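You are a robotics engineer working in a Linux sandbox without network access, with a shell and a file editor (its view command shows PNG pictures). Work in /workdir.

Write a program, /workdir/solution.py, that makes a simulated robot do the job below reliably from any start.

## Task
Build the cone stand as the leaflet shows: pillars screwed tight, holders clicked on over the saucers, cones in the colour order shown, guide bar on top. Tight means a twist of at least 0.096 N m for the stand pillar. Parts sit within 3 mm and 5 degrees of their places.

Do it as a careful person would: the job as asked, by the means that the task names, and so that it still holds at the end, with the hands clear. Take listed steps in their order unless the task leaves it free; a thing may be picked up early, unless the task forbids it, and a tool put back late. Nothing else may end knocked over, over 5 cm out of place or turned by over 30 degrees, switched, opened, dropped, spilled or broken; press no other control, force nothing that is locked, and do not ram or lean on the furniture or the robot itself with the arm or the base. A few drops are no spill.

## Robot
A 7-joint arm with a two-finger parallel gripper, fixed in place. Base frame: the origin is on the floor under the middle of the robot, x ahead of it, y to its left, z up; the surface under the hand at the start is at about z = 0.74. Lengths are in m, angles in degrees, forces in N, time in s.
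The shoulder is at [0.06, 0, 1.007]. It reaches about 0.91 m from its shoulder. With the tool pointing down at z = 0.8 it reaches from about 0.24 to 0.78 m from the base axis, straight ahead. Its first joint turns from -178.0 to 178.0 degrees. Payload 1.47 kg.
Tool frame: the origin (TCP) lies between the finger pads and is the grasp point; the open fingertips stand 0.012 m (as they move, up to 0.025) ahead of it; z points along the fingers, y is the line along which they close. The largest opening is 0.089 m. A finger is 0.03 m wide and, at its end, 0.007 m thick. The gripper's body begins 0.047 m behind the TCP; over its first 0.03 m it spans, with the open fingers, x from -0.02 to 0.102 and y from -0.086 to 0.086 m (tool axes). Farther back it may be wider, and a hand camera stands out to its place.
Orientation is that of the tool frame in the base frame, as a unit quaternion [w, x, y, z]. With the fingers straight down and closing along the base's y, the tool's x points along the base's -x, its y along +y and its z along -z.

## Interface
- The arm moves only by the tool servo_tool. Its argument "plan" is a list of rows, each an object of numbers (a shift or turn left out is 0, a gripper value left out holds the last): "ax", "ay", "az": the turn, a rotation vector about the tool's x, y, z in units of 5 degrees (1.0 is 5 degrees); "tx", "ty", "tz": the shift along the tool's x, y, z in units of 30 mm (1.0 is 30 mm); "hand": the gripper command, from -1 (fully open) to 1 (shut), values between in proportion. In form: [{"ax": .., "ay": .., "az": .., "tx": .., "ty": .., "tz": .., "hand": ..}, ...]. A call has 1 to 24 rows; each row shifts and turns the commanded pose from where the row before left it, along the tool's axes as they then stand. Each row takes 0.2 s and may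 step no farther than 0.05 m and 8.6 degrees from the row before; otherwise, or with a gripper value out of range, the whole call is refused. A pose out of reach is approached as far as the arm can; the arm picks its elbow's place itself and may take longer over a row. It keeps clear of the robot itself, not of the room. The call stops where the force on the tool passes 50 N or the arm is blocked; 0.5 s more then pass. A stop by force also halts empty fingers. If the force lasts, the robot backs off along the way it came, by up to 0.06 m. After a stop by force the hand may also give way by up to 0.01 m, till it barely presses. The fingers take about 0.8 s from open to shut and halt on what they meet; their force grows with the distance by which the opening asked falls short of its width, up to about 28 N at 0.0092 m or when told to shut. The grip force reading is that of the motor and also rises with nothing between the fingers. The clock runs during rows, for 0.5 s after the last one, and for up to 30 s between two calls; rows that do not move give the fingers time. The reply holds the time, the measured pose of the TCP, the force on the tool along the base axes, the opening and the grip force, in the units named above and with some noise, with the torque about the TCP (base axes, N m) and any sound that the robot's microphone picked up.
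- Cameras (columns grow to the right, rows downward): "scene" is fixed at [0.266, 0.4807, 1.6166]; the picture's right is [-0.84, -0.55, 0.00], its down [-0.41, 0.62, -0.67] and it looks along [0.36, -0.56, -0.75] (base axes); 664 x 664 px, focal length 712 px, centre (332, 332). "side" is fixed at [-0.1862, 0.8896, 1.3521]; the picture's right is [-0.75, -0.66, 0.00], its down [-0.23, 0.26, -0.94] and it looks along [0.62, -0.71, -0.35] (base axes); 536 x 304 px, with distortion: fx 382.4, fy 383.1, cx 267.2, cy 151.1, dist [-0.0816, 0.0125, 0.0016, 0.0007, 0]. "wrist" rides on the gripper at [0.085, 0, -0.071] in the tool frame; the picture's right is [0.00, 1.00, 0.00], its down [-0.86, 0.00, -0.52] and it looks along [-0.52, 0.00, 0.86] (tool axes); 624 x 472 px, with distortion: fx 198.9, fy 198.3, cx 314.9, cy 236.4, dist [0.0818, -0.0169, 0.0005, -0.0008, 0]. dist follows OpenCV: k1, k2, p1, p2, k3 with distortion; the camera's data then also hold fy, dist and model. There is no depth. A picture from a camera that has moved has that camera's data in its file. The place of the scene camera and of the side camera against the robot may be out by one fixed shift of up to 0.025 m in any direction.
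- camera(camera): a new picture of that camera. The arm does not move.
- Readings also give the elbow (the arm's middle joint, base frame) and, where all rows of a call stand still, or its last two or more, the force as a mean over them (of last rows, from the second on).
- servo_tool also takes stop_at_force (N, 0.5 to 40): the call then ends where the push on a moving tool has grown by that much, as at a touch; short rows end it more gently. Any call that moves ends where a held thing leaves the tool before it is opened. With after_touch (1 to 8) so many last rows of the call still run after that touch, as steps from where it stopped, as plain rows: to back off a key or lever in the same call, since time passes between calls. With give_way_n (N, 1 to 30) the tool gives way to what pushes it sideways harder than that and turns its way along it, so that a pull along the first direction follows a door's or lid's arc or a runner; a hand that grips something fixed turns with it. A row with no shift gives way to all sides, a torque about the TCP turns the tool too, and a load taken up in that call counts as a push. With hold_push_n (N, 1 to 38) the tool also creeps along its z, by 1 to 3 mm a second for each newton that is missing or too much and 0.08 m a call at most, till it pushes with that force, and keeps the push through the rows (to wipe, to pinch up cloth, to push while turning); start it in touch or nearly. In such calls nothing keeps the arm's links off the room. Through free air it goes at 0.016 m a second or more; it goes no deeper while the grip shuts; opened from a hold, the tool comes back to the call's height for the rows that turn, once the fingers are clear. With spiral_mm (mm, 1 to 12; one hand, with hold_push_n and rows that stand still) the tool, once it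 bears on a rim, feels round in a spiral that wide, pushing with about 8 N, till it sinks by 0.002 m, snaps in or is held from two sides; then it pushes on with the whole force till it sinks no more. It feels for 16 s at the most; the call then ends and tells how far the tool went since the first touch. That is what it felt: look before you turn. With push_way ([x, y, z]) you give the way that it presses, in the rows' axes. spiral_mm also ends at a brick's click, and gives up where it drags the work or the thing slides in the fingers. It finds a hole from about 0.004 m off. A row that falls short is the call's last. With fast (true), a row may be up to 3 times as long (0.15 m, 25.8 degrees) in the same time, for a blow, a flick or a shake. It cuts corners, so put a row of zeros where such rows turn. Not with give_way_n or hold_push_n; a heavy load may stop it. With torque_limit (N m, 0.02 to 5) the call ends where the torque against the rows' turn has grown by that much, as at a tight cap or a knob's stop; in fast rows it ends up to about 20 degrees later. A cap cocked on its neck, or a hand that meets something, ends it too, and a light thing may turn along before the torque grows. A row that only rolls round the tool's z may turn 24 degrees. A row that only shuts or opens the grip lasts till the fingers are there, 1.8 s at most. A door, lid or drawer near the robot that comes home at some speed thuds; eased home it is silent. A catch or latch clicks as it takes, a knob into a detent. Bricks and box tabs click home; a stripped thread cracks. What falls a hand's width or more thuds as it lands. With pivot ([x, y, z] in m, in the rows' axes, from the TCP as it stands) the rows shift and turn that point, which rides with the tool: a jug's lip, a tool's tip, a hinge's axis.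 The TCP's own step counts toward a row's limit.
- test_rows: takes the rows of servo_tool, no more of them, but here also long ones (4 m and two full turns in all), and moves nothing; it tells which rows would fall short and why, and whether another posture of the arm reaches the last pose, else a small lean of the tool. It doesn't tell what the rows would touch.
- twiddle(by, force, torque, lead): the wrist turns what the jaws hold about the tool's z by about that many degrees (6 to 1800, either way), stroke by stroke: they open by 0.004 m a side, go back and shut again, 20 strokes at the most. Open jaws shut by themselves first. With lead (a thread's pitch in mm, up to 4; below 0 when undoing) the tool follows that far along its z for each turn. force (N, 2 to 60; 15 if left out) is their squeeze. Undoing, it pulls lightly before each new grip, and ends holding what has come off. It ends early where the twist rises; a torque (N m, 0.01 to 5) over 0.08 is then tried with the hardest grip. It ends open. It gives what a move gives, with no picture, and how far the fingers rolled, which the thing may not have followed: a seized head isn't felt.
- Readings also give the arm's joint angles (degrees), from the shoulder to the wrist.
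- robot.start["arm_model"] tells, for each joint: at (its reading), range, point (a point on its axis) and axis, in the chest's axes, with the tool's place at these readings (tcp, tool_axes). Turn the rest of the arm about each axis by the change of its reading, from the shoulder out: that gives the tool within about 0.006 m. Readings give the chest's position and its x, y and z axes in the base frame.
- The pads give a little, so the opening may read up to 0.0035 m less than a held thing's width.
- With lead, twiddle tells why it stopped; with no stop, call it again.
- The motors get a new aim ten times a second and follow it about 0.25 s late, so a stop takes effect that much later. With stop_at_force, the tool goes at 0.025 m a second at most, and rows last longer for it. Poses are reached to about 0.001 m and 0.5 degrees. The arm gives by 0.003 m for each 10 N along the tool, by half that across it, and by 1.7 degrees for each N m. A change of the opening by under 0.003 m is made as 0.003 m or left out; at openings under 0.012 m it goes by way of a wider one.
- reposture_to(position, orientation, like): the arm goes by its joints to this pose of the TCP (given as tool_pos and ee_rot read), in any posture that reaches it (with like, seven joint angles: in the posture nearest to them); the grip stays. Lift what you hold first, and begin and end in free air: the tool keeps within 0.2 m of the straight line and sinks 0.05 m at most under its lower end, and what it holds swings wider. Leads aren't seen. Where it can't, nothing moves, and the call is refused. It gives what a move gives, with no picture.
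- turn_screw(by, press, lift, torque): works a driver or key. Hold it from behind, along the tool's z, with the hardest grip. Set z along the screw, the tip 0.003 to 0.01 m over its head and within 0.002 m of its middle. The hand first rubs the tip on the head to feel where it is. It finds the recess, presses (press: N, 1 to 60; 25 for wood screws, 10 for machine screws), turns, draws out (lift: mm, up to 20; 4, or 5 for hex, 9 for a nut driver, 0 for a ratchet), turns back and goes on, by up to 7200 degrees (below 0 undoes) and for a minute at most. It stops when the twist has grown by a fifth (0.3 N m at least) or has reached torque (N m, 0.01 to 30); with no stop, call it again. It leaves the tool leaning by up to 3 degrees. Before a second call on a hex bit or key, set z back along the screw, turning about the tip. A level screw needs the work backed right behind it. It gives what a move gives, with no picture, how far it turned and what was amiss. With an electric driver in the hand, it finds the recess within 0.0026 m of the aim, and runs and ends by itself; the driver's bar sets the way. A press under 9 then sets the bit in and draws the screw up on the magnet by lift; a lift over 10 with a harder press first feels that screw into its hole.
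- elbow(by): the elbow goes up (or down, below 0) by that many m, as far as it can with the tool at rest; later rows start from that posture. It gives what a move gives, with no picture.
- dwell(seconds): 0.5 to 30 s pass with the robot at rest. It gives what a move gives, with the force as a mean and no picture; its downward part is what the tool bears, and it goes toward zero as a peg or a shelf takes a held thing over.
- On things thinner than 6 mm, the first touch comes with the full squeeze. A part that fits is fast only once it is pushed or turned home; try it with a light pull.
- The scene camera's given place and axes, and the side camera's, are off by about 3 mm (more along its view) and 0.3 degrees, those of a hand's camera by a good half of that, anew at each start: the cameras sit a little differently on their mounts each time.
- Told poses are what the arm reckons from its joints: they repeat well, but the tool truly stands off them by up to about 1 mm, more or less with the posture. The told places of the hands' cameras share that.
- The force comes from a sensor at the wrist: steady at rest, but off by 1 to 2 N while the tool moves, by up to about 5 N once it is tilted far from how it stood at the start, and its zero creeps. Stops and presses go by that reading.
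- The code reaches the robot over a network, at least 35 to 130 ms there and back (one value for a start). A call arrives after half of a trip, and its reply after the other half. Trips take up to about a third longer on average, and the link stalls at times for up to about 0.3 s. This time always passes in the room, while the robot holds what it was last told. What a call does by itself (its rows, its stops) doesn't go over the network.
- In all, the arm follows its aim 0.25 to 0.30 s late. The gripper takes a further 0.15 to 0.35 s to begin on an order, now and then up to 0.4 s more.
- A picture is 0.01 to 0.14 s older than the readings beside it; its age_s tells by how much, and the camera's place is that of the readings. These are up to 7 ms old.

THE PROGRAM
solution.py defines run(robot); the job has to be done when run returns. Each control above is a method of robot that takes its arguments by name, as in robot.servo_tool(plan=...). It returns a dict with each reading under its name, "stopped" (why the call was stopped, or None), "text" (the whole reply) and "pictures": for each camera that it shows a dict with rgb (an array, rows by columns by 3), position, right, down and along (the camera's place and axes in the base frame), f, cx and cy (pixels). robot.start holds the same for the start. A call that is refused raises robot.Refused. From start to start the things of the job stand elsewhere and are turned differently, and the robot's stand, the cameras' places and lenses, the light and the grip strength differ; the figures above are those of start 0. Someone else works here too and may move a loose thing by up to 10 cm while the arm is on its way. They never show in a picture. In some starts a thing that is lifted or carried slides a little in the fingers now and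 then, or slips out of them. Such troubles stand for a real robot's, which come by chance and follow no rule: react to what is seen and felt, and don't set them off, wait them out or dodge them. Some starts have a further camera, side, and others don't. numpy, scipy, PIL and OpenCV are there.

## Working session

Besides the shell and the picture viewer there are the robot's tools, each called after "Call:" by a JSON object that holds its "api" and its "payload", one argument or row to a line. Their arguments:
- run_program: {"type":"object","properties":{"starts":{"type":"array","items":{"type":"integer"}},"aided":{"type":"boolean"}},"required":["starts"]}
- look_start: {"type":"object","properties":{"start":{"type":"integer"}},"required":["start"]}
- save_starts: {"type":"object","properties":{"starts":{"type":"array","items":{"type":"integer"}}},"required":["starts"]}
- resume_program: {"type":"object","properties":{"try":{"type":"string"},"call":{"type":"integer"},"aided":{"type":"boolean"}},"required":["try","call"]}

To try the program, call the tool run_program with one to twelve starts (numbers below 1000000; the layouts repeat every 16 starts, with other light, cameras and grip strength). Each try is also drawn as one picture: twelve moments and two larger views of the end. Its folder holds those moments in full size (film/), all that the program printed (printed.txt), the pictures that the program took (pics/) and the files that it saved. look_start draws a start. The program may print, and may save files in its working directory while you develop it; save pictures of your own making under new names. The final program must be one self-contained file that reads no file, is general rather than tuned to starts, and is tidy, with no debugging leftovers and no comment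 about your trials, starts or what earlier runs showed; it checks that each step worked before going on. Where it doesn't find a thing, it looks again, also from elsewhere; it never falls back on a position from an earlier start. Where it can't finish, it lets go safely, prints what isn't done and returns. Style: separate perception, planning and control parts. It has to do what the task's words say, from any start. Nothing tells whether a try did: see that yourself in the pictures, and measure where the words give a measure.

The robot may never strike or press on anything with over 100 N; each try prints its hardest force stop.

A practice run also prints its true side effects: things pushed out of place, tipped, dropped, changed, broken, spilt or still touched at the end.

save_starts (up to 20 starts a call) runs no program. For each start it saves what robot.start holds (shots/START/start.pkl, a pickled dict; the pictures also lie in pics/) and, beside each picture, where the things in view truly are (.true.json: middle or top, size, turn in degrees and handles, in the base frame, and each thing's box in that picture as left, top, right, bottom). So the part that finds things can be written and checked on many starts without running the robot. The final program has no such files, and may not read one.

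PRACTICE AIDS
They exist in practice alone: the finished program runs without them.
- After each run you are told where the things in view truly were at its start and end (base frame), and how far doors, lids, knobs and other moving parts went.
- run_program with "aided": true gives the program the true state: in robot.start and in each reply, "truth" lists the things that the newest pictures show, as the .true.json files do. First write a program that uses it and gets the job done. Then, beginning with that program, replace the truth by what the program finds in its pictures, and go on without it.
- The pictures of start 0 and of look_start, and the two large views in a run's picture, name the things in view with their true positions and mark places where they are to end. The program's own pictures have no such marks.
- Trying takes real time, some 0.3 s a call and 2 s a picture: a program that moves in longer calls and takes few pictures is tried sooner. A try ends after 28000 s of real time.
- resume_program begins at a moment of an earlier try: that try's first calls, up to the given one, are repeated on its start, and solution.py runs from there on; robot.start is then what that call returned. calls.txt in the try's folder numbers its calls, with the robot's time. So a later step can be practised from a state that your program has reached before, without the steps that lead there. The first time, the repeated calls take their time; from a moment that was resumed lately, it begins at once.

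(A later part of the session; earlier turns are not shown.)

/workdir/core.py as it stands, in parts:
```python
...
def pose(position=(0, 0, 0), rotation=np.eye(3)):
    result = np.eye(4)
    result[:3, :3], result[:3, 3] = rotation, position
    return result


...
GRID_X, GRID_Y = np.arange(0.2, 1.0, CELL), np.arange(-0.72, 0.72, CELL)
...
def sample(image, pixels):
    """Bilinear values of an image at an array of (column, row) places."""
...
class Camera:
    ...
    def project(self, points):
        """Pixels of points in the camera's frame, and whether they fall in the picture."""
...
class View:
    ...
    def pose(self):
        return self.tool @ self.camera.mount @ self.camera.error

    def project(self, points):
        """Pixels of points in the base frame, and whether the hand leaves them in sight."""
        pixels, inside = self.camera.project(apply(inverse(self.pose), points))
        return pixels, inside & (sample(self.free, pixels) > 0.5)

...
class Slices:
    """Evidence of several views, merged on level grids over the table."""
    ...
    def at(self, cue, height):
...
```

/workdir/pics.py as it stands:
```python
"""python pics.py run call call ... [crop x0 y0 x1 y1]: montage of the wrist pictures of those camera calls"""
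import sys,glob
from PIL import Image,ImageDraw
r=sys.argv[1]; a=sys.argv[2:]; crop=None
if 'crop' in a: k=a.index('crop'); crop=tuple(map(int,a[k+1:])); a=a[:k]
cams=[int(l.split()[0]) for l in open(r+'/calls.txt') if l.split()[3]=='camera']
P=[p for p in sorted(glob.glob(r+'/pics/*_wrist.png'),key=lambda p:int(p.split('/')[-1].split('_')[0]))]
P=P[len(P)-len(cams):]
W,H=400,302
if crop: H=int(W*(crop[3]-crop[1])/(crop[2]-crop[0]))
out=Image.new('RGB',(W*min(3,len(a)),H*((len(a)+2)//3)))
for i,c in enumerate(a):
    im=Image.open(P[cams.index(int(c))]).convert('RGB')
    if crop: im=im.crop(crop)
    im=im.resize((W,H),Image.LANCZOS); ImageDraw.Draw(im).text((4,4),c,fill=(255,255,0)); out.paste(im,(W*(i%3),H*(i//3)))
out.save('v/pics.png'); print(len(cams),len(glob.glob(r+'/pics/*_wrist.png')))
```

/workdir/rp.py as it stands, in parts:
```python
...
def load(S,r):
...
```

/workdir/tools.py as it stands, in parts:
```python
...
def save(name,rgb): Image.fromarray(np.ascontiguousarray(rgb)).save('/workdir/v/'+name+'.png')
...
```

View /workdir/v/pics.png

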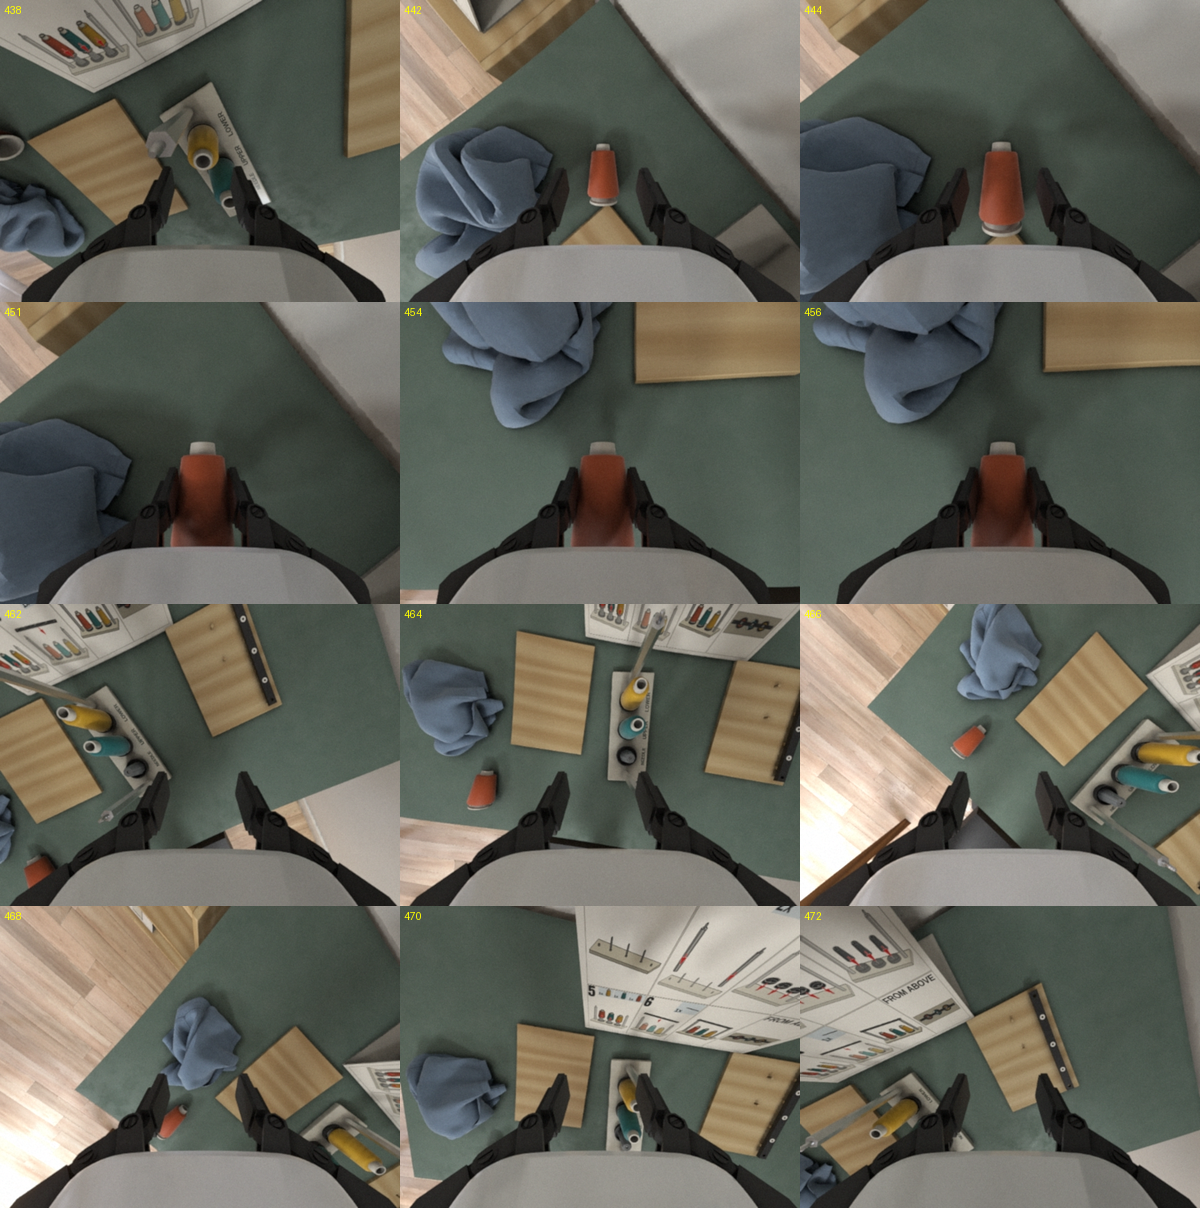

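```bash
cd /workdir && sed -n 1,300p src/e_planning.py
```

```text
# ======================================================================================
# Planning
# ======================================================================================

LEAST_GAP = 0.0012
TRAVEL_GAP = 0.018
MOST_ROUTES = 40
BATCH = 150  # tool poses that are checked at a time
SHOVE_LENGTH = 0.05
SHOVE_ANGLES = [side + angle for side in (0, 180) for angle in (-10, 0, 10, 30, 60, 90, 120, 150)]
SHOVE_BITE = 0.0035  # how far under a part's top the fingertips are sent
SHOVE_DEPTH = 0.0015  # and then further; the arm's give makes that some 5 N
EASY_SPOT = np.array([0.5, 0.0, TABLE])  # the middle of what the hand reaches well
SEAT_HEIGHTS = {"pillar": BASE_TOP, "saucer": BASE_TOP, "holder": 0.020, "cone": 0.020,
                "bar": BASE_TOP + PILLAR_SHOULDER}
ENTRY_HEIGHTS = {"pillar": STUD_TOP, "saucer": SPINDLE_TOP, "holder": SPINDLE_TOP, "cone": 0.070,
                 "bar": BASE_TOP + PILLAR_LENGTH}


def family(kind):
    return kind.name.split()[-1]


@dataclass(eq=False)
class Grip:
    """A way to hold a part: its pose in the tool, and its width between the pads."""
    in_tool: np.ndarray
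    width: float
    cost: float
    mounts: bool = False  # fit for putting the part on the base
    stands: bool = False  # fit for standing the part on its foot


def across(height, lean, offset, depth, width):
    """A part's pose in the tool with its axis across the closing direction.

    The axis leans that much from the fingers; its point at that height lies at that
    offset from the middle of the pads and at that depth behind the fingertips.
    """
    return shift(offset, 0, fingertip_reach(width) - depth) @ turn("y", 180 + lean) @ shift(z=-height)


def by_corner(height, lean, bite, width):
    """Like across, for a lying part: the lower corner of the pads passes its axis by bite."""
    corner = -0.015 * np.sign(np.sin(np.radians(2 * lean)))
    return (shift(corner, 0, fingertip_reach(width)) @ turn("y", 180 + lean)
            @ shift(-bite * np.sign(lean), 0, -height))


def both_ways(*values):
    return sorted({sign * value for value in values for sign in (1, -1)})


def side_grips(height, width, depths):
    """Grips for a round part that lies on its side."""
    return [Grip(across(height, lean, offset, depth, width), width,
                 40 * (max(depths) - depth) + 25 * abs(offset) + abs(abs(lean) - 50) / 150
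                 + 0.1 * (lean > 0), stands=abs(lean) <= 62)
            for lean in both_ways(42, 52, 62, 80, 96, 112, 126, 140) for offset in both_ways(0, 0.007)
            for depth in depths]


def saucer_grips(upright, leans):
    """Grips by the rim, for a saucer that lies flat, either side up, or leans on something."""
    edgewise = [Grip(across(0.006, lean, 0, depth, 0.058), 0.058, 50 * (0.014 - depth))
                for lean in both_ways(*range(30, 151, 15)) for depth in (0.005, 0.009, 0.014)]
    if upright:
        return edgewise + [
            Grip(across(0.012, lean, offset, depth, 0.058), 0.058,
                 150 * (0.009 - depth) + 30 * abs(offset) + abs(lean) / 40, True, True)
            for lean in leans for offset in both_ways(0, 0.007) for depth in (0.006, 0.0075, 0.009)]
    return edgewise + [
        Grip(across(height, 180 + lean, 0.013 * np.sign(lean), 0.002, 0.058), 0.058,
             150 * (0.007 - height) + abs(abs(lean) - 50) / 100)
        for lean in both_ways(0, 20, 38, 42, 50, 56, 62) for height in (0.004, 0.0055, 0.007)]


@functools.lru_cache(maxsize=None)
def grips_for(name, attitude):
    leans, upright = both_ways(0, 7, 13, 20), attitude == "upright"
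    if name == "saucer":
        return saucer_grips(upright, leans)
    if name == "holder" and upright:
        return [Grip(across(0.05, lean, offset, 0.024, 0.029), 0.029,
                     30 * abs(offset) + abs(lean) / 30, abs(lean) <= 20, True)
                for lean in leans + both_ways(35) for offset in both_ways(0, 0.005)]
    if name == "holder":
        endwise = turn("x", 90) @ shift(z=-0.025)
        lengthwise = [Grip(shift(offset, 0, fingertip_reach(0.05) - depth) @ endwise, 0.05,
                           0.5 + 60 * (0.008 - depth) + 25 * abs(offset))
                      for offset in both_ways(0, 0.007) for depth in (-0.004, 0.002, 0.008)]
        return side_grips(0.027, 0.031, (0.004, 0.007, 0.011)) + lengthwise
    if name == "cone" and upright:
        return [Grip(across(0.066, lean, 0, 0.006, 0.045), 0.045, abs(lean) / 30, abs(lean) <= 30, True)
                for lean in leans + both_ways(30, 40, 50)]
    if name == "cone":
        return side_grips(0.06, 0.047, (0.005, 0.01, 0.016))
    if name == "pillar" and upright:
        return [Grip(across(0.145, lean, 0, 0.025, 0.017), 0.017, abs(lean) / 15, True, True)
                for lean in leans + both_ways(30)]
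    if name == "pillar":
        return [Grip(by_corner(height, lean, bite, 0.018), 0.018,
                     150 * (0.007 - bite) + 5 * abs(height - 0.105) + 1.0 * (height < 0.06),
                     stands=abs(lean) < 65 and height > 0.06)
                for lean in both_ways(42, 50, 60, 75, 89, 105, 120, 130, 140)
                for height in (0.045, 0.065, 0.085, 0.105, 0.125) for bite in (0.004, 0.007)]
    return [Grip(across(0.008, lean, 0, depth, 0.02) @ shift(offset), 0.02,
                 80 * (0.011 - depth) + abs(lean) / 20 + 25 * abs(offset), abs(offset) < 0.07)
            for lean in leans + both_ways(30, 40) for depth in (0.006, 0.008, 0.011)
            for offset in both_ways(0, 0.02, 0.04, 0.06, 0.09, 0.12, 0.135)]


def spins_of(thing):
    """The turns about its own axis that leave a part as it is, for the fingers."""
    if thing.kind.name == "bar":
        return 0, 180
    return range(0, 360, 60 if thing.kind.name == "pillar" and thing.attitude == "upright" else 15)


def squared_up(thing):
    """The thing's pose; for a round one, spun so that its y axis is level."""
    if not thing.kind.round:
        return thing.pose
    lean, tilt = (thing.pose[:3, 2], thing.tilt) if thing.tilt > 1 else (thing.middle - SHOULDER, 0)
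    return pose(thing.pose[:3, 3]) @ turn("z", bearing(lean)) @ turn("y", tilt)


def spun_like(part, frame):
    """The part's pose, spun about its own axis to come nearest to the given frame."""
    if part.kind.round:
        swing = np.cross(frame[:3, 2], part.pose[:3, 2])
        return pose(part.pose[:3, 3], cv2.Rodrigues(swing)[0] @ frame[:3, :3])
    return min((part.pose @ turn("z", spin) for spin in spins_of(part)),
               key=lambda spun: np.linalg.norm(rotation_between(frame, spun)))


def on_table(kind, spot, heading, tilt):
    """The pose in which a part touches the table under its middle at that spot."""
    frame = pose(spot) @ turn("z", heading) @ turn("y", tilt) @ pose(-kind.middle)
    return shift(z=TABLE - apply(frame, kind.corners)[:, 2].min()) @ frame


def carried_spheres(kind, in_tool):
    """Spheres that cover a held part, in the tool frame; a pillar gets room to slide down."""
    sizes = np.ptp(kind.corners, axis=0)
    longest = np.argmax(sizes)
    shares = np.linspace(-0.55 if kind.name == "pillar" else -0.45, 0.45, 2 + int(sizes.max() / 0.018))
    steps = np.outer(shares, sizes * np.eye(3)[longest])
    radius = np.sort(sizes)[1] / 2 + 0.002
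    if kind.name == "saucer":
        steps, radius = lathe((0.008, 0), (0.022, 0), sides=12), 0.0105
    return np.c_[apply(in_tool, kind.middle + steps), np.full(len(steps), radius)]


def separations(part, others):
    """Roughly how far a part is from each of the others; below zero where they overlap."""
    return np.array([min(other.gap(part.edge_points).min(), part.gap(other.edge_points).min())
                     for other in others])


def long_axis(part):
    return part.pose[:3, np.argmax(np.ptp(part.kind.corners, axis=0))]


def along_middle(part):
    """A part's middle and, if it is long, some points to either side of that."""
    shares = both_ways(0, 0.3, 0.6) if part.kind.radius > 0.08 else [0]
    return [part.middle + share * part.kind.radius * long_axis(part) for share in shares]


def top_points(part):
    """The highest points of a part, along its middle."""
    points, tops = part.edge_points, []
    for spot in along_middle(part):
        near = points[np.linalg.norm((points - spot)[:, :2], axis=1) < 0.034]
        highest = near[near[:, 2] > near[:, 2].max() - 0.002]
        tops.append(np.r_[highest[:, :2].mean(axis=0), highest[:, 2].max()])
    return tops


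Shove = collections.namedtuple("Shove", "cost part tool way")


@dataclass
class Move:
    """Take a part in a grip and bring it to its seat, or to a better resting pose."""
    part: Thing
    grip: Grip
    pick: np.ndarray
    opening: float
    seat: np.ndarray
    resting_goals: callable  # gives resting poses with their costs; None if the part goes to its seat
    goals: tuple  # what it gave
    cost: float
    origin: np.ndarray = None  # where the part lay when it was taken
    failures: int = 0


class Planner:
    def __init__(self, scene, chain):
        self.scene, self.chain = scene, chain
        self.setbacks = []  # tool poses at which something went wrong
        self.stuck_at = []  # places at which a part could not be gripped

    @contextlib.contextmanager
    def attempt(self, tool):
        """Notes a tool pose as a setback, unless what is done within ends without trouble."""
        self.setbacks.append(tool)
        yield
        self.setbacks.pop()

    # ----- clearances -----

    def gaps(self, tools, spheres, skip=()):
        """For each tool pose, the least gap to the ground and to the other things."""
        if len(tools) > BATCH:
            return np.hstack([self.gaps(tools[first:first + BATCH], spheres, skip)
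                              for first in range(0, len(tools), BATCH)])
        arm, _, spare, _ = arm_posture(tools)
        centres = np.einsum("nij,sj->nsi", tools[:, :3, :3], spheres[:, :3]) + tools[:, None, :3, 3]
        centres = np.concatenate([centres, arm[..., :3]], axis=1)
        radii = np.r_[spheres[:, 3], arm[0, :, 3]]
        ground = np.where(spare > LEAST_SPARE, (centres[..., 2] - radii).min(axis=1) - TABLE, -1.0)
        things = np.full(len(tools), 0.05)
        for thing in self.scene.things:
            live = np.flatnonzero(np.minimum(ground, things) > 0)
            if thing in skip or thing is self.scene.held or not len(live):
                continue
            local = apply(inverse(thing.pose), centres[live])
            low, high = thing.kind.corners.min(axis=0), thing.kind.corners.max(axis=0)
            near = np.maximum(low - local, local - high).max(axis=-1) - radii < 0.03
            gap = np.full(near.shape, np.inf)
            gap[near] = np.min([solid.gap(local[near]) for solid in thing.kind.solids], axis=0)
            least = ground if thing.kind.colour == "wood" else things
            least[live] = np.minimum(least[live], (gap - radii).min(axis=1))
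        return ground, things

    def cloth_depth(self, tools, spheres):
        centres = np.einsum("nij,sj->nsi", tools[:, :3, :3], spheres[:, :3]) + tools[:, None, :3, 3]
        cells = (centres[..., 1::-1] - (GRID_Y[0], GRID_X[0])) / CELL
        heights = sample(np.float32(self.scene.cloth_height), cells)
        depths = np.where(heights > 0, TABLE + heights - centres[..., 2] + spheres[:, 3], 0)
        return depths.max(axis=1).clip(0)

    def costs(self, tools, width, opening, part):
        """How awkward each tool pose is, with the fingers anywhere from width to opening."""
        tools = np.reshape(tools, (-1, 4, 4))
        lean = np.degrees(np.arccos(np.clip(-tools[:, 2, 2], -1, 1)))
        costs = np.full(len(tools), np.inf)
        raised = arm_posture(shift(z=0.04) @ tools)
        usable = np.flatnonzero((lean < 66) & (raised.spare > PLANNED_SPARE)
                                & (np.abs(raised.last_joint) < LAST_JOINT_RANGE))
        if len(usable):
            tools = tools[usable]
            spheres = np.vstack([hand_spheres(opening), finger_spheres(round(width, 3))])
            ground, things = self.gaps(tools, spheres, [part])
            cost = (0.4 * np.exp(-ground.clip(0) / 0.002) + 3 * np.exp(-things.clip(0) / 0.004)
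                    + 25 * self.cloth_depth(tools, spheres) + (lean[usable] / 70) ** 2
                    + raised.strain[usable])
            for setback in self.setbacks:
                unlike = np.square((tools - setback)[:, :3] / (0.4, 0.4, 0.2, 0.03)).sum(axis=(1, 2))
                cost += 1.5 * np.exp(-unlike)
            costs[usable] = np.where(np.minimum(ground, things) > LEAST_GAP, cost, np.inf)
        return costs

    # ----- picking and placing -----

    def picks(self, part, grips):
        """For each grip, the best (cost, tool pose, opening) at which to take the part."""
        frames = np.array([squared_up(part) @ turn("z", spin) for spin in spins_of(part)])
        best = {}
        for width in {grip.width for grip in grips}:
            group = [grip for grip in grips if grip.width == width]
            tools = np.array([frames @ inverse(grip.in_tool) for grip in group])
            sideways = np.abs(tools[..., 2, 1])
            for play, extra in ((0.02, 0.0), (0.011, 0.4)):
                costs = self.costs(tools, width, width + play, part).reshape(sideways.shape)
                for grip, row, poses in zip(group, costs + extra + 1.5 * sideways, tools):
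                    if row.min() < best.get(grip, (np.inf,))[0]:
                        best[grip] = (row.min(), poses[row.argmin()], width + play)
        return best

    def best_goal(self, part, grip, in_tool, goals, extras, near=None):
        """The least awkward (cost, end pose) for a part in a grip; near is a tool pose to keep to."""
        tools = np.array(goals) @ inverse(in_tool)
        costs = self.costs(tools, grip.width, grip.width + 0.012, part) + extras
        if near is not None:
            costs += np.linalg.norm((tools - near)[:, :3] * (0.5, 0.5, 0.5, 3), axis=(1, 2))
        return costs.min(), goals[costs.argmin()]

    def goal_of(self, move, near=None):
        """Where the held part is to end, as it now sits in the fingers; None if there is no room."""
        goals, extras = move.goals or self.seat_goals(move.part, move.seat)
        for drop in (0.0, 0.003, 0.007) if goals else ():  # it may be let go a little early
            cost, goal = self.best_goal(move.part, move.grip, self.scene.in_tool, shift(z=drop) @ goals,
                                        extras, near)
            if np.isfinite(cost):
                return shift(z=-drop) @ goal
        return None
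```

```bash
cd /workdir && python pics.py runs/066_start146 478 480 487 490 492 498 500 504 507
```

```text
146 147
```

View /workdir/v/pics.png

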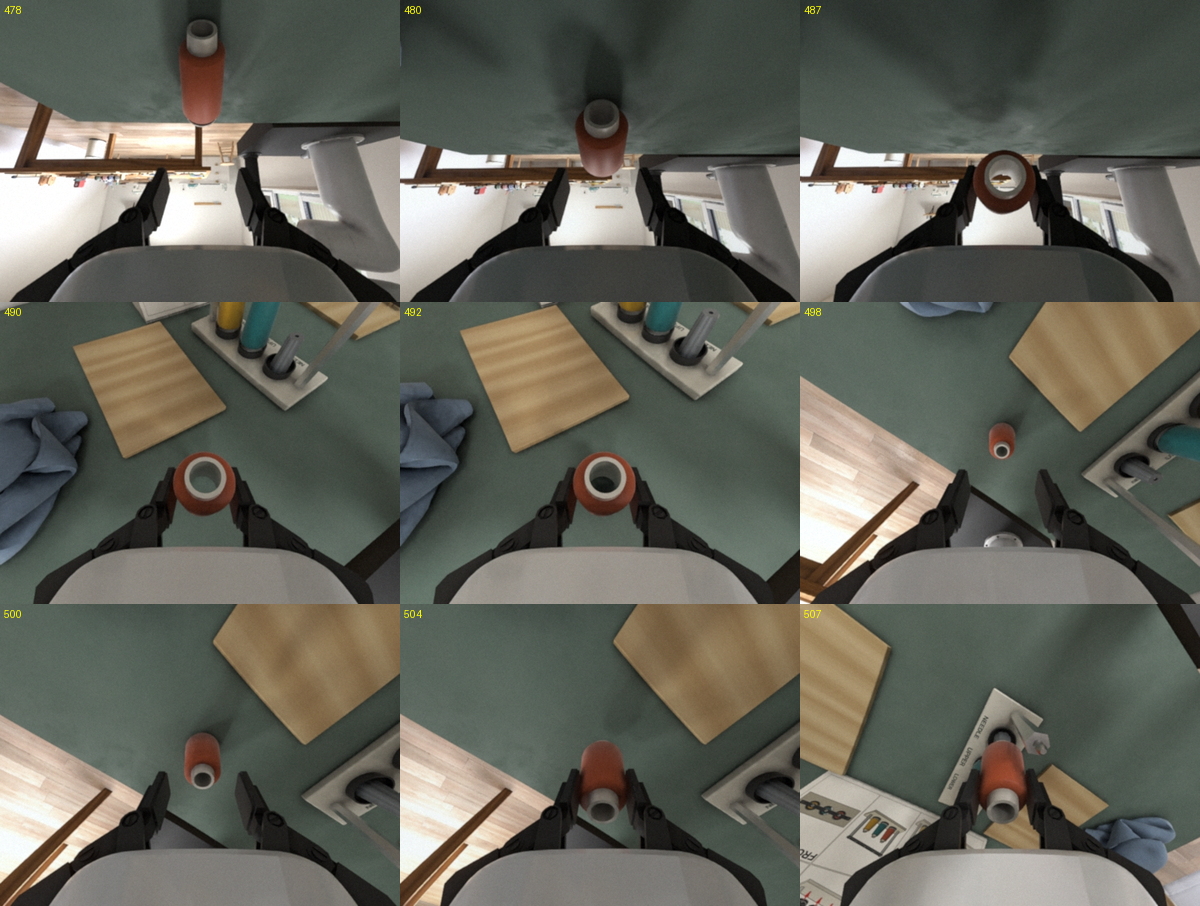

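```bash
cd /workdir && sed -n 300,592p src/e_planning.py
```

```text
    def seat_goals(self, part, seat):
        """Poses on the seat; a saucer may also be let go at a slant, and falls flat by itself."""
        seated = self.scene.one("base").pose @ seat
        spins = (0, 180) if part.kind.name == "bar" else range(0, 360, 15)
        ways = list(itertools.product(spins, both_ways(0, 7, 14) if part.kind.name == "saucer" else [0]))
        goals = [seated @ shift(z=0.0005 * abs(slant)) @ turn("z", spin) @ turn("y", slant)
                 for spin, slant in ways]
        return goals, np.array([abs(slant) / 4 for _, slant in ways])

    def room_round(self, spots, part):
        """How far it is from each spot on the table to anything but bare table and that part."""
        bare = ndimage.binary_closing(self.scene.bare_table, iterations=2)
        cells = (spots[:, 1::-1] - (GRID_Y[0], GRID_X[0])) / CELL
        room = sample(np.float32(ndimage.distance_transform_edt(np.pad(bare, 1)) * CELL), cells + 1)
        columns = spots[:, None] * (1, 1, 0) + np.outer(TABLE + np.array([0.004, 0.015, 0.05]), UP)
        return np.min([room] + [thing.gap(columns).min(axis=1) for thing in self.scene.things
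                                if thing is not part], axis=0)

    def free_spots(self, part, count=3):
        """Places on the bare table with room all round, not far from the part."""
        places = list(itertools.product(np.arange(0.3, 0.62, 0.04), range(-70, 71, 7)))
        spots = np.array([around_shoulder(*place, TABLE)[:3, 3] for place in places])
        room = self.room_round(spots, part)
        costs = (8 * np.maximum(0.11 - room, 0) + 0.8 * np.linalg.norm(spots - part.middle, axis=1)
                 + 2 * np.abs(np.array(places)[:, 0] - 0.42))
        chosen = []
        for k in np.argsort(costs):
            apart = all(np.linalg.norm(spots[k] - other) > 0.1 for _, other in chosen)
            if len(chosen) < count and apart and room[k] > min(part.kind.radius, 0.06) + 0.012:
                chosen.append((costs[k], spots[k]))
        return chosen

    def with_room(self, part, entries):
        """Of entries of (pose, cost), those in which the whole part is over bare table, as two lists."""
        edges = part.kind.solids[0].edge_points
        spots = np.array([apply(goal, edges[::1 + len(edges) // 100]) for goal, _ in entries])
        room = self.room_round(spots.reshape(-1, 3), part).reshape(len(entries), -1) if entries else []
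        entries = [entry for entry, gaps in zip(entries, room) if gaps.min() > 0.008]
        return [goal for goal, _ in entries], np.array([cost for _, cost in entries])

    def standing_goals(self, part):
        entries = [(pose(spot) @ turn("z", spin), cost)
                   for cost, spot in self.free_spots(part) for spin in range(0, 360, 30)]
        return self.with_room(part, entries)

    def tilted_goals(self, part, tolls):
        """Poses on the free table; tolls gives the tilts that will do, each with its cost."""
        entries = [(on_table(part.kind, spot, heading, tilt) @ turn("z", spin), cost + toll)
                   for cost, spot in self.free_spots(part) for heading in range(0, 360, 30)
                   for tilt, toll in tolls.items() for spin in (0, 180)]
        return self.with_room(part, entries)

    def tipped_goals(self, part):
        """Poses on its edge from which a flat part falls onto its foot when it is let go."""
        return self.tilted_goals(part, {tilt: tilt / 40 for tilt in (20, 40, 55, 68, 72, 76)})

    def flat_goals(self, part):
        """Poses with the same side up as now."""
        tilt = min(part.kind.level_tilts, key=lambda tilt: abs(tilt - part.tilt))
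        return self.tilted_goals(part, {tilt: 0.0})

    def any_goals(self, part):
        """Poses at any tilt, best those in which the part rests; a pillar is safest lying."""
        rests = part.kind.level_tilts[part.kind.name == "pillar":]
        return self.tilted_goals(part, {tilt: min(abs(tilt - rest) for rest in rests) / 20
                                        for tilt in (*rests, 20, 40, 60, 75, 105, 130, 160)})

    def lying_goals(self, part):
        """Poses on the side from which the part can be stood up next."""
        grips = [grip for grip in grips_for(family(part.kind), "lying") if grip.stands]
        entries = []
        for (cost, spot), heading in itertools.product(self.free_spots(part, 2), range(0, 360, 45)):
            frame = on_table(part.kind, spot, heading, part.kind.level_tilts[1])
            tools = [frame @ turn("z", spin) @ inverse(grip.in_tool)
                     for grip in grips[::5] for spin in (0, 180)]
            cost += self.costs(tools, grips[0].width, grips[0].width + 0.02, part).min()
            entries += [(frame @ turn("z", spin), cost) for spin in range(0, 360, 45)]
        return self.with_room(part, entries)

    def ways_on(self, part):
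        """What may be done with a part next, as (toll, which grips suit, its resting goals)."""
        def any_grip(_):
            return True

        idle = 3.5 if part.attitude == "upright" else 0.0  # it gains little by being put down again
        mount = (0.0, lambda grip: grip.mounts, None)
        stand = (idle + 1.5, lambda grip: grip.stands, self.standing_goals)
        if part.kind.name == "bar":
            return [mount, (3.5, any_grip, self.flat_goals)]
        if part.kind.name == "saucer":
            return [mount, stand, (idle + 2.0, any_grip, self.tipped_goals),
                    (7.0, any_grip, self.flat_goals)]
        return [mount, stand] + [(3.7, any_grip, self.lying_goals)] * (part.attitude != "upright")

    def goals_after_failure(self, move):
        """Where a held part is to go now. After two failures it is put down, to be taken anew."""
        part = move.part
        if move.failures < 2:
            return move.resting_goals and move.resting_goals(part)
        if move.failures > 2:
            return self.any_goals(part)
        if part.kind.name == "pillar" and move.grip.stands:
            return self.standing_goals(part)
        return [move.origin @ turn("z", spin) for spin in (0, 180)], 0.0

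    def is_blocked(self, seat, part):
        """Whether another loose part lies where a part would be on a seat."""
        seated = Thing(part.kind, self.scene.one("base").pose @ seat)
        others = [thing for thing in self.scene.things
                  if thing.kind.loose and thing.seat is None and thing is not part]
        return bool((separations(seated, others) < 0.002).any())

    def plan(self, part, seats):
        """The next move that brings a part towards the first clear one of some seats, or None."""
        seat = min(seats, key=lambda seat: self.is_blocked(seat, part))
        picks = self.picks(part, grips_for(family(part.kind), part.attitude))
        ranked = sorted(picks, key=lambda grip: picks[grip][0] + grip.cost)
        best, blocked = None, self.is_blocked(seat, part)
        for toll, suits, resting_goals in self.ways_on(part):
            goals = None
            for grip in filter(suits, ranked):
                cost = toll + grip.cost + picks[grip][0] + 8.0 * blocked
                if best and cost >= best.cost:
                    break
                goals = goals or (resting_goals(part) if resting_goals else self.seat_goals(part, seat))
                if not goals[0]:
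                    break
                cost += self.best_goal(part, grip, grip.in_tool, *goals)[0]
                if cost < (best.cost if best else np.inf):
                    best = Move(part, grip, *picks[grip][1:], seat, resting_goals,
                                resting_goals and goals, cost)
        return best

    def screwing_pose(self, pillar):
        """The tool straight over a pillar, with the last joint in the middle of its range."""
        top = pose(pillar.pose[:3, 3]) @ turn("z", bearing(pillar.middle - SHOULDER) + 180)
        return top @ inverse(across(0.145, 0, 0, 0.025, 0.017))

    def touch(self, point, part, way=np.zeros(3), beside=False):
        """The best (cost, tool pose) for the shut fingertips at a point on or beside a part.

        From there they have to be free to go on along the way.
        """
        slants = [(lean, offset) for lean in both_ways(0, 6, 12, 18, 24, 36)
                  for offset in ((-0.007, 0, 0.007) if lean == 0 else (0.015 * np.sign(lean),))]
        tips = np.array([inverse(across(0, lean, offset, 0, 0)) for lean, offset in slants])
        spins = np.array([pose(point) @ turn("z", spin) for spin in range(0, 360, 15)])
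        tools = (spins[:, None] @ tips).reshape(-1, 4, 4)
        costs = self.costs(tools, 0, 0, None if beside else part)
        for share in (0.35, 0.7, 1.0) if way.any() else ():
            live = np.isfinite(costs)
            further = self.costs(pose(share * way) @ tools[live], 0, 0, part)
            costs[live] = np.maximum(costs[live], further)
        costs += np.tile([abs(lean) / 30 + 30 * abs(offset) for lean, offset in slants], len(spins))
        return costs.min(), tools[costs.argmin()]

    def press_pose(self, seated, holder):
        """A tool pose with the shut fingertips bearing on the middle of a seated holder's top."""
        cost, tool = self.touch(apply(seated, (0, 0, 0.05)), holder)
        return tool if np.isfinite(cost) else None

    def free_way(self, part, heading):
        """The shift by which a part can slide towards a heading before it meets something."""
        others = [thing for thing in self.scene.things if thing is not part]
        way, now = np.zeros(3), separations(part, others).clip(None, 0.001)
        for length in np.arange(0.005, SHOVE_LENGTH + 0.001, 0.005):
            further = apply(turn("z", heading), (length, 0, 0))
            moved = Thing(part.kind, pose(further) @ part.pose)
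            if now.min() < -0.004 or (separations(moved, others) < now - 0.0015).any():
                break
            way = further
        return way

    def outlook(self, part, way):
        """How hard a part would be to grip, once it has slid along a way."""
        start, others = part.pose, [thing for thing in self.scene.things if thing is not part]
        part.pose = pose(way) @ start
        part.pose = laid_flat(part, level_under(part.middle, others))
        picks = self.picks(part, grips_for(family(part.kind), part.attitude))
        spots = np.array(along_middle(part))
        walls = [solid.gap(apply(inverse(other.pose), spots))
                 for other in others for solid in other.kind.solids
                 if apply(other.pose, solid.corners)[:, 2].max() > spots[0, 2]]
        cost = 5 * np.linalg.norm(part.middle - EASY_SPOT) - 150 * min(np.min(walls, axis=0).max(), 0.05)
        for place in self.stuck_at:
            cost += 2 * np.exp(-np.sum(np.square((part.middle - place) / 0.03)))
        part.pose = start
        return cost + min([pick[0] for pick in picks.values()] + [8.0])

    def plan_shove(self, part):
        """The push from behind, or else the drag by its top, that leaves a part best placed; or None."""
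        self.stuck_at.append(part.middle)
        ways = [share * self.free_way(part, bearing(long_axis(part)) + angle)
                for angle in SHOVE_ANGLES for share in (1.0, 0.5)]
        ways = [(self.outlook(part, way) + abs(way @ long_axis(part)) / np.linalg.norm(way) / 2, way)
                for way in ways if np.linalg.norm(way) > 0.007]
        best, tips = Shove(np.inf, part, None, None), finger_spheres(0.0)
        for outlook, way in sorted(ways, key=lambda entry: entry[0]):
            for top, run_up in itertools.product(top_points(part), (0.016, 0.03, 0.045, 0.0)):
                toll, lead = outlook + (10 * run_up or 1.5), run_up * unit(way)
                if toll < best.cost:
                    point = top - lead - UP * (SHOVE_BITE + SHOVE_DEPTH) * bool(run_up)
                    cost, tool = self.touch(point, part, lead + way, bool(run_up))
                    if toll + cost < best.cost:
                        slack = (part.gap(apply(tool, tips[:, :3])) - tips[:, 3]).min().clip(0, run_up)
                        tool = shift(z=top[2] - SHOVE_BITE - point[2]) @ tool
                        best = Shove(toll + cost, part, tool, way + slack * unit(way))
        return best if np.isfinite(best.cost) else None

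    # ----- travel -----

    def clearance(self, tools, spheres):
        return np.minimum(*self.gaps(tools, spheres)) - self.cloth_depth(tools, spheres)

    def detours(self, start, goal):
        """Ways up, across and down, as (cost, stops), the cheapest first."""
        options = []
        for height in np.arange(min(start[2, 3], goal[2, 3]), 1.2, 0.02):
            ends = [lifted(end, height) for end in (start, goal)]
            for inward, straighten in itertools.product((1.0, 0.62, 0.52, 0.42, 0.32), (False, True)):
                vias = [drawn_in(end, max(height, end[2, 3]), inward, straighten) for end in ends]
                stops = [start, ends[0], *vias, ends[1], goal]
                cost = sum(map(distance, stops, stops[1:])) + 0.4 * straighten + 0.5 * height
                if self.scene.held:  # it is carried low, and not along the table's edge
                    cost += 4 * height + 3 * max(0.36 - min(via[0, 3] for via in vias), 0)
                options.append((cost, stops))
        return sorted(options, key=lambda option: option[0])

    def route(self, start, goal, opening, angles):
        """Legs of tool poses on the cheapest clear way from start to goal, or None."""
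        spheres, ends = hand_spheres(opening), np.array([start, goal])
        if self.scene.held:
            spheres = np.vstack([spheres, carried_spheres(self.scene.held.kind, self.scene.in_tool)])
        end_gaps = self.clearance(ends, spheres).clip(-0.012) - 0.001
        onward = [shift(z=-depth) @ goal for depth in (0.035, 0.07, 0.11) if goal[2, 3] - depth > 0.77]
        best, least, weighed = None, np.inf, 0
        for cost, stops in self.detours(start, goal):
            if cost >= least or weighed == MOST_ROUTES:
                break
            legs = [sweep(a, b) for a, b in zip(stops, stops[1:])]
            poses = np.array([stops[1]] + legs[1] + legs[2] + legs[3])
            if (np.abs(np.diff(arm_posture(poses).last_joint)) < 40).all():
                ranges = np.linalg.norm(poses[:, None, :3, 3] - ends[:, :3, 3], axis=2)
                needed = (end_gaps + 0.15 * ranges).min(axis=1).clip(None, TRAVEL_GAP / 3)
                gaps = np.where(ranges[:, 0] < 0.002, TRAVEL_GAP, self.clearance(poses, spheres))
                cost += 0.1 * np.square(1 - gaps.clip(None, TRAVEL_GAP) / TRAVEL_GAP).sum()
                if (gaps > needed).all() and cost < least:
                    cost, weighed = cost + self.chain.risk(angles, sum(legs, []) + onward), weighed + 1
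                    if cost < least:
                        best, least = [leg for leg in legs if leg], cost
        return best


def lifted(tool, height):
    """The pose raised straight up towards a height, as far as the arm reaches."""
    rise = max(height - tool[2, 3], 0)
    poses = np.tile(tool, (2 + int(rise / 0.005), 1, 1))
    poses[:, 2, 3] += np.linspace(0, rise, len(poses))
    spare = arm_posture(poses).spare
    return poses[np.cumprod(spare[1:] > min(spare[0], PLANNED_SPARE)).sum()]


def drawn_in(tool, height, radius, straighten):
    """The pose at that height, drawn in to at most that far from the shoulder's axis."""
    own_radius, azimuth, _, twist, *swing = polar(tool)
    return from_polar(min(own_radius, radius), azimuth, height, twist,
                      *np.multiply(swing, not straighten))


def polar(tool):
    """Radius and azimuth about the shoulder, height, and twist and swing against that azimuth."""
    outward = tool[:2, 3] - SHOULDER[:2]
    local = turn("z", -bearing(outward))[:3, :3] @ tool[:3, :3]
    swing = unit(np.cross(-UP, local[:, 2])) * np.radians(angle_between(-UP, local[:, 2]))
    twist = bearing(cv2.Rodrigues(-swing)[0] @ local[:, 0])
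    return np.array([np.linalg.norm(outward), bearing(outward), tool[2, 3], twist, *swing])


def from_polar(radius, azimuth, height, twist, *swing):
    lean = pose(rotation=cv2.Rodrigues(np.array(swing))[0])
    return around_shoulder(radius, azimuth, height) @ lean @ pointing(twist)


def sweep(start, goal):
    """Poses from start (left out) to goal, on a way that keeps the arm's posture."""
    first, last = polar(start), polar(goal)
    change = np.abs(last - first)
    way = np.linalg.norm([change[0], np.radians(change[1]) * max(first[0], last[0]), change[2]])
    angle = abs(last[1] - first[1] + last[3] - first[3]) + np.degrees(np.linalg.norm(change[4:]))
    angle += change[1] * max(np.linalg.norm(first[4:]), np.linalg.norm(last[4:]))
    count = int(np.ceil(max(way / 0.028, angle / 7.0) - 1e-3))
    return [from_polar(*step) for step in np.linspace(first, last, count + 1)[1:]]
```

```bash
cd /workdir && ls runs/066_start146/film; cat > e77.py <<'EOF'
import core as S, numpy as np, rp, cv2
from PIL import Image
np.set_printoptions(precision=3,suppress=True)
cams,cam,view=rp.load(S,'runs/066_start146')
for c in cams[:3]: view(c,.089)
ims=[]
for cs in (cams[:6],(442,),(454,),(462,464,466,468,470,472),(490,),(498,),(507,),(538,)):
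    V=[view(c,.089) for c in cs]
    cells=np.dstack(np.meshgrid(np.arange(.85,.2,-.002),np.arange(.7,.1,-.002),[0.755],indexing='ij'))
    tot=0;n=0
    for v in V:
        p,s=v.project(cells); tot=tot+S.sample(np.float32(v.rgb),p)*s[...,None]; n=n+s[...,None]
    im=np.uint8(tot/np.maximum(n,1)).copy(); cv2.putText(im,str(cs[0]),(4,14),0,.5,(255,255,0))
    for x in (.4,.6,.8):
        for y in (.2,.4,.6): cv2.circle(im,(int((.7-y)/.002),int((.85-x)/.002)),2,(255,0,0),-1)
    ims.append(im)
Image.fromarray(np.vstack([np.hstack(ims[:4]),np.hstack(ims[4:])])).save('v/a.png')
for c in (444,451,456,478,480,487,490,492,498,500,504):
    v=view(c,.089); print(c,v.tool[:3,3],'z',v.tool[:3,2],'x',v.tool[:3,0],'cam',v.pose[:3,3])
EOF
python e77.py
```

```text
00_0s.png
01_40s.png
02_76s.png
03_104s.png
04_236s.png
05_365s.png
06_430s.png
07_530s.png
08_659s.png
09_813s.png
10_1006s.png
11_1200s.png
444 [0.773 0.398 0.815] z [ 0.321  0.394 -0.861] x [0.545 0.667 0.508] cam [0.797 0.426 0.919]
451 [0.773 0.4   0.814] z [ 0.32   0.392 -0.862] x [0.544 0.669 0.506] cam [0.797 0.429 0.918]
456 [0.321 0.381 0.783] z [ 0.504 -0.002 -0.863] x [0.863 0.005 0.504] cam [0.359 0.381 0.887]
478 [0.325 0.38  0.883] z [-0.694 -0.004 -0.72 ] x [ 0.72   0.005 -0.694] cam [0.435 0.381 0.875]
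480 [0.325 0.38  0.812] z [-0.691 -0.    -0.723] x [ 0.723 -0.003 -0.691] cam [0.436 0.38  0.805]
487 [0.323 0.381 0.812] z [-0.691  0.001 -0.723] x [ 0.723  0.011 -0.691] cam [0.434 0.382 0.805]
490 [0.334 0.258 0.832] z [ 0.676 -0.396 -0.622] x [ 0.544 -0.3    0.783] cam [0.332 0.261 0.943]
492 [0.334 0.259 0.806] z [ 0.676 -0.396 -0.621] x [ 0.544 -0.3    0.783] cam [0.332 0.261 0.917]
498 [0.34  0.252 0.933] z [ 0.086  0.085 -0.993] x [0.743 0.658 0.121] cam [0.397 0.302 1.014]
500 [0.338 0.252 0.863] z [ 0.091  0.08  -0.993] x [0.737 0.665 0.121] cam [0.394 0.303 0.944]
504 [0.338 0.253 0.864] z [ 0.091  0.08  -0.993] x [0.737 0.665 0.121] cam [0.394 0.303 0.945]
```

View /workdir/v/a.png

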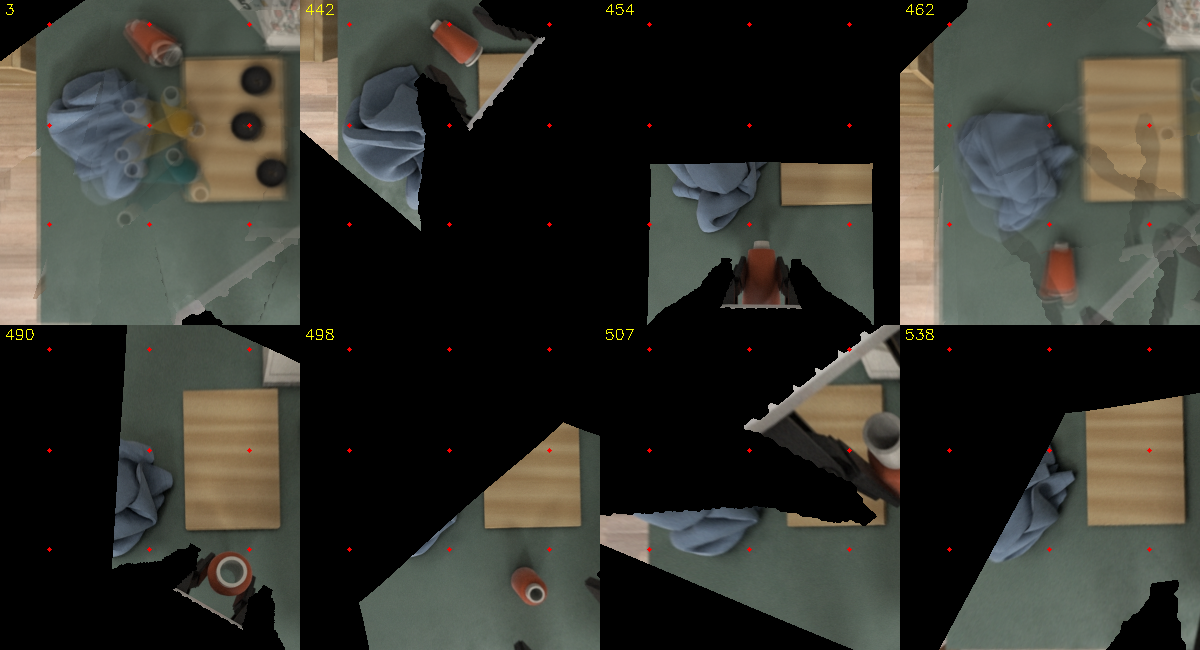

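```bash
cd /workdir && cat > e78.py <<'EOF'
import core as S, numpy as np, rp, cv2, sys
from PIL import Image
from scipy import ndimage
np.set_printoptions(precision=3,suppress=True)
ims=[]
for r in sys.argv[1:]:
    cams,cam,view=rp.load(S,r)
    V=[view(c,.089) for c in cams[:9]]
    sl=S.Slices(V); foot=sl.at('cloth',0.012)>0.5
    hull=np.max([h*(sl.at('cloth',h)>0.5) for h in (0.012,0.026,0.04,0.055,0.07,0.085,0.1)],axis=0)
    if not foot.any(): print(r,'none'); continue
    H=np.arange(0.004,0.12,0.004); sc=[]
    for h in H:
        cells=sl.cells+S.UP*(S.TABLE+h); A=[];M=[]
        for v in V:
            p,s=v.project(cells); g=np.log(S.sample(v.contrast[...,2],p)+4); A.append(g-ndimage.uniform_filter(g,7)); M.append(s*(S.sample(v.likely['cloth'],p)>.3))
        A=np.array(A);M=np.array(M,float); n=M.sum(0)
        num=((A*M).sum(0)**2-(A*A*M).sum(0))/np.maximum(n-1,1); den=(A*A*M).sum(0)
        sc.append(ndimage.uniform_filter(num,7)/(ndimage.uniform_filter(den,7)+1e-3))
    sc=np.array(sc); hh=H[sc.argmax(0)]; ok=foot&(sc.max(0)>0.45)
    i,j=np.nonzero(foot)
    print(r,'x',S.GRID_X[[i.min(),i.max()]],'y',S.GRID_Y[[j.min(),j.max()]],'heights',np.percentile(hh[ok],[10,50,90,98]) if ok.any() else None,ok.sum(),foot.sum(),'hull',hull.max())
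    c=int(np.median(j)); c=min(max(c,45),len(S.GRID_Y)-45)
    im=np.hstack([cv2.applyColorMap(np.uint8(a[::-1,c-45:c+45][:,::-1]/0.1*255),cv2.COLORMAP_JET)[...,::-1] for a in ((hh*ok).clip(0,.1),hull)]); ims.append(im)
Image.fromarray(cv2.resize(np.hstack(ims),None,fx=1.5,fy=1.5,interpolation=0)).save('v/a.png')
EOF
python e78.py runs/066_start146 runs/066_start142 runs/066_start143 runs/066_start144 runs/066_start145
```

```text
runs/066_start146 x [0.456 0.708] y [0.404 0.596] heights [0.036 0.044 0.092 0.108] 900 1530 hull 0.1
runs/066_start142 x [0.46  0.716] y [0.408 0.6  ] heights [0.028 0.048 0.076 0.112] 992 1715 hull 0.1
runs/066_start143 x [0.46  0.604] y [0.508 0.66 ] heights [0.008 0.028 0.06  0.074] 377 856 hull 0.1
runs/066_start144 x [0.46  0.712] y [0.36 0.56] heights [0.028 0.048 0.064 0.112] 1275 2052 hull 0.1
runs/066_start145 x [0.46  0.712] y [0.352 0.556] heights [0.032 0.048 0.068 0.112] 1276 2127 hull 0.1
```

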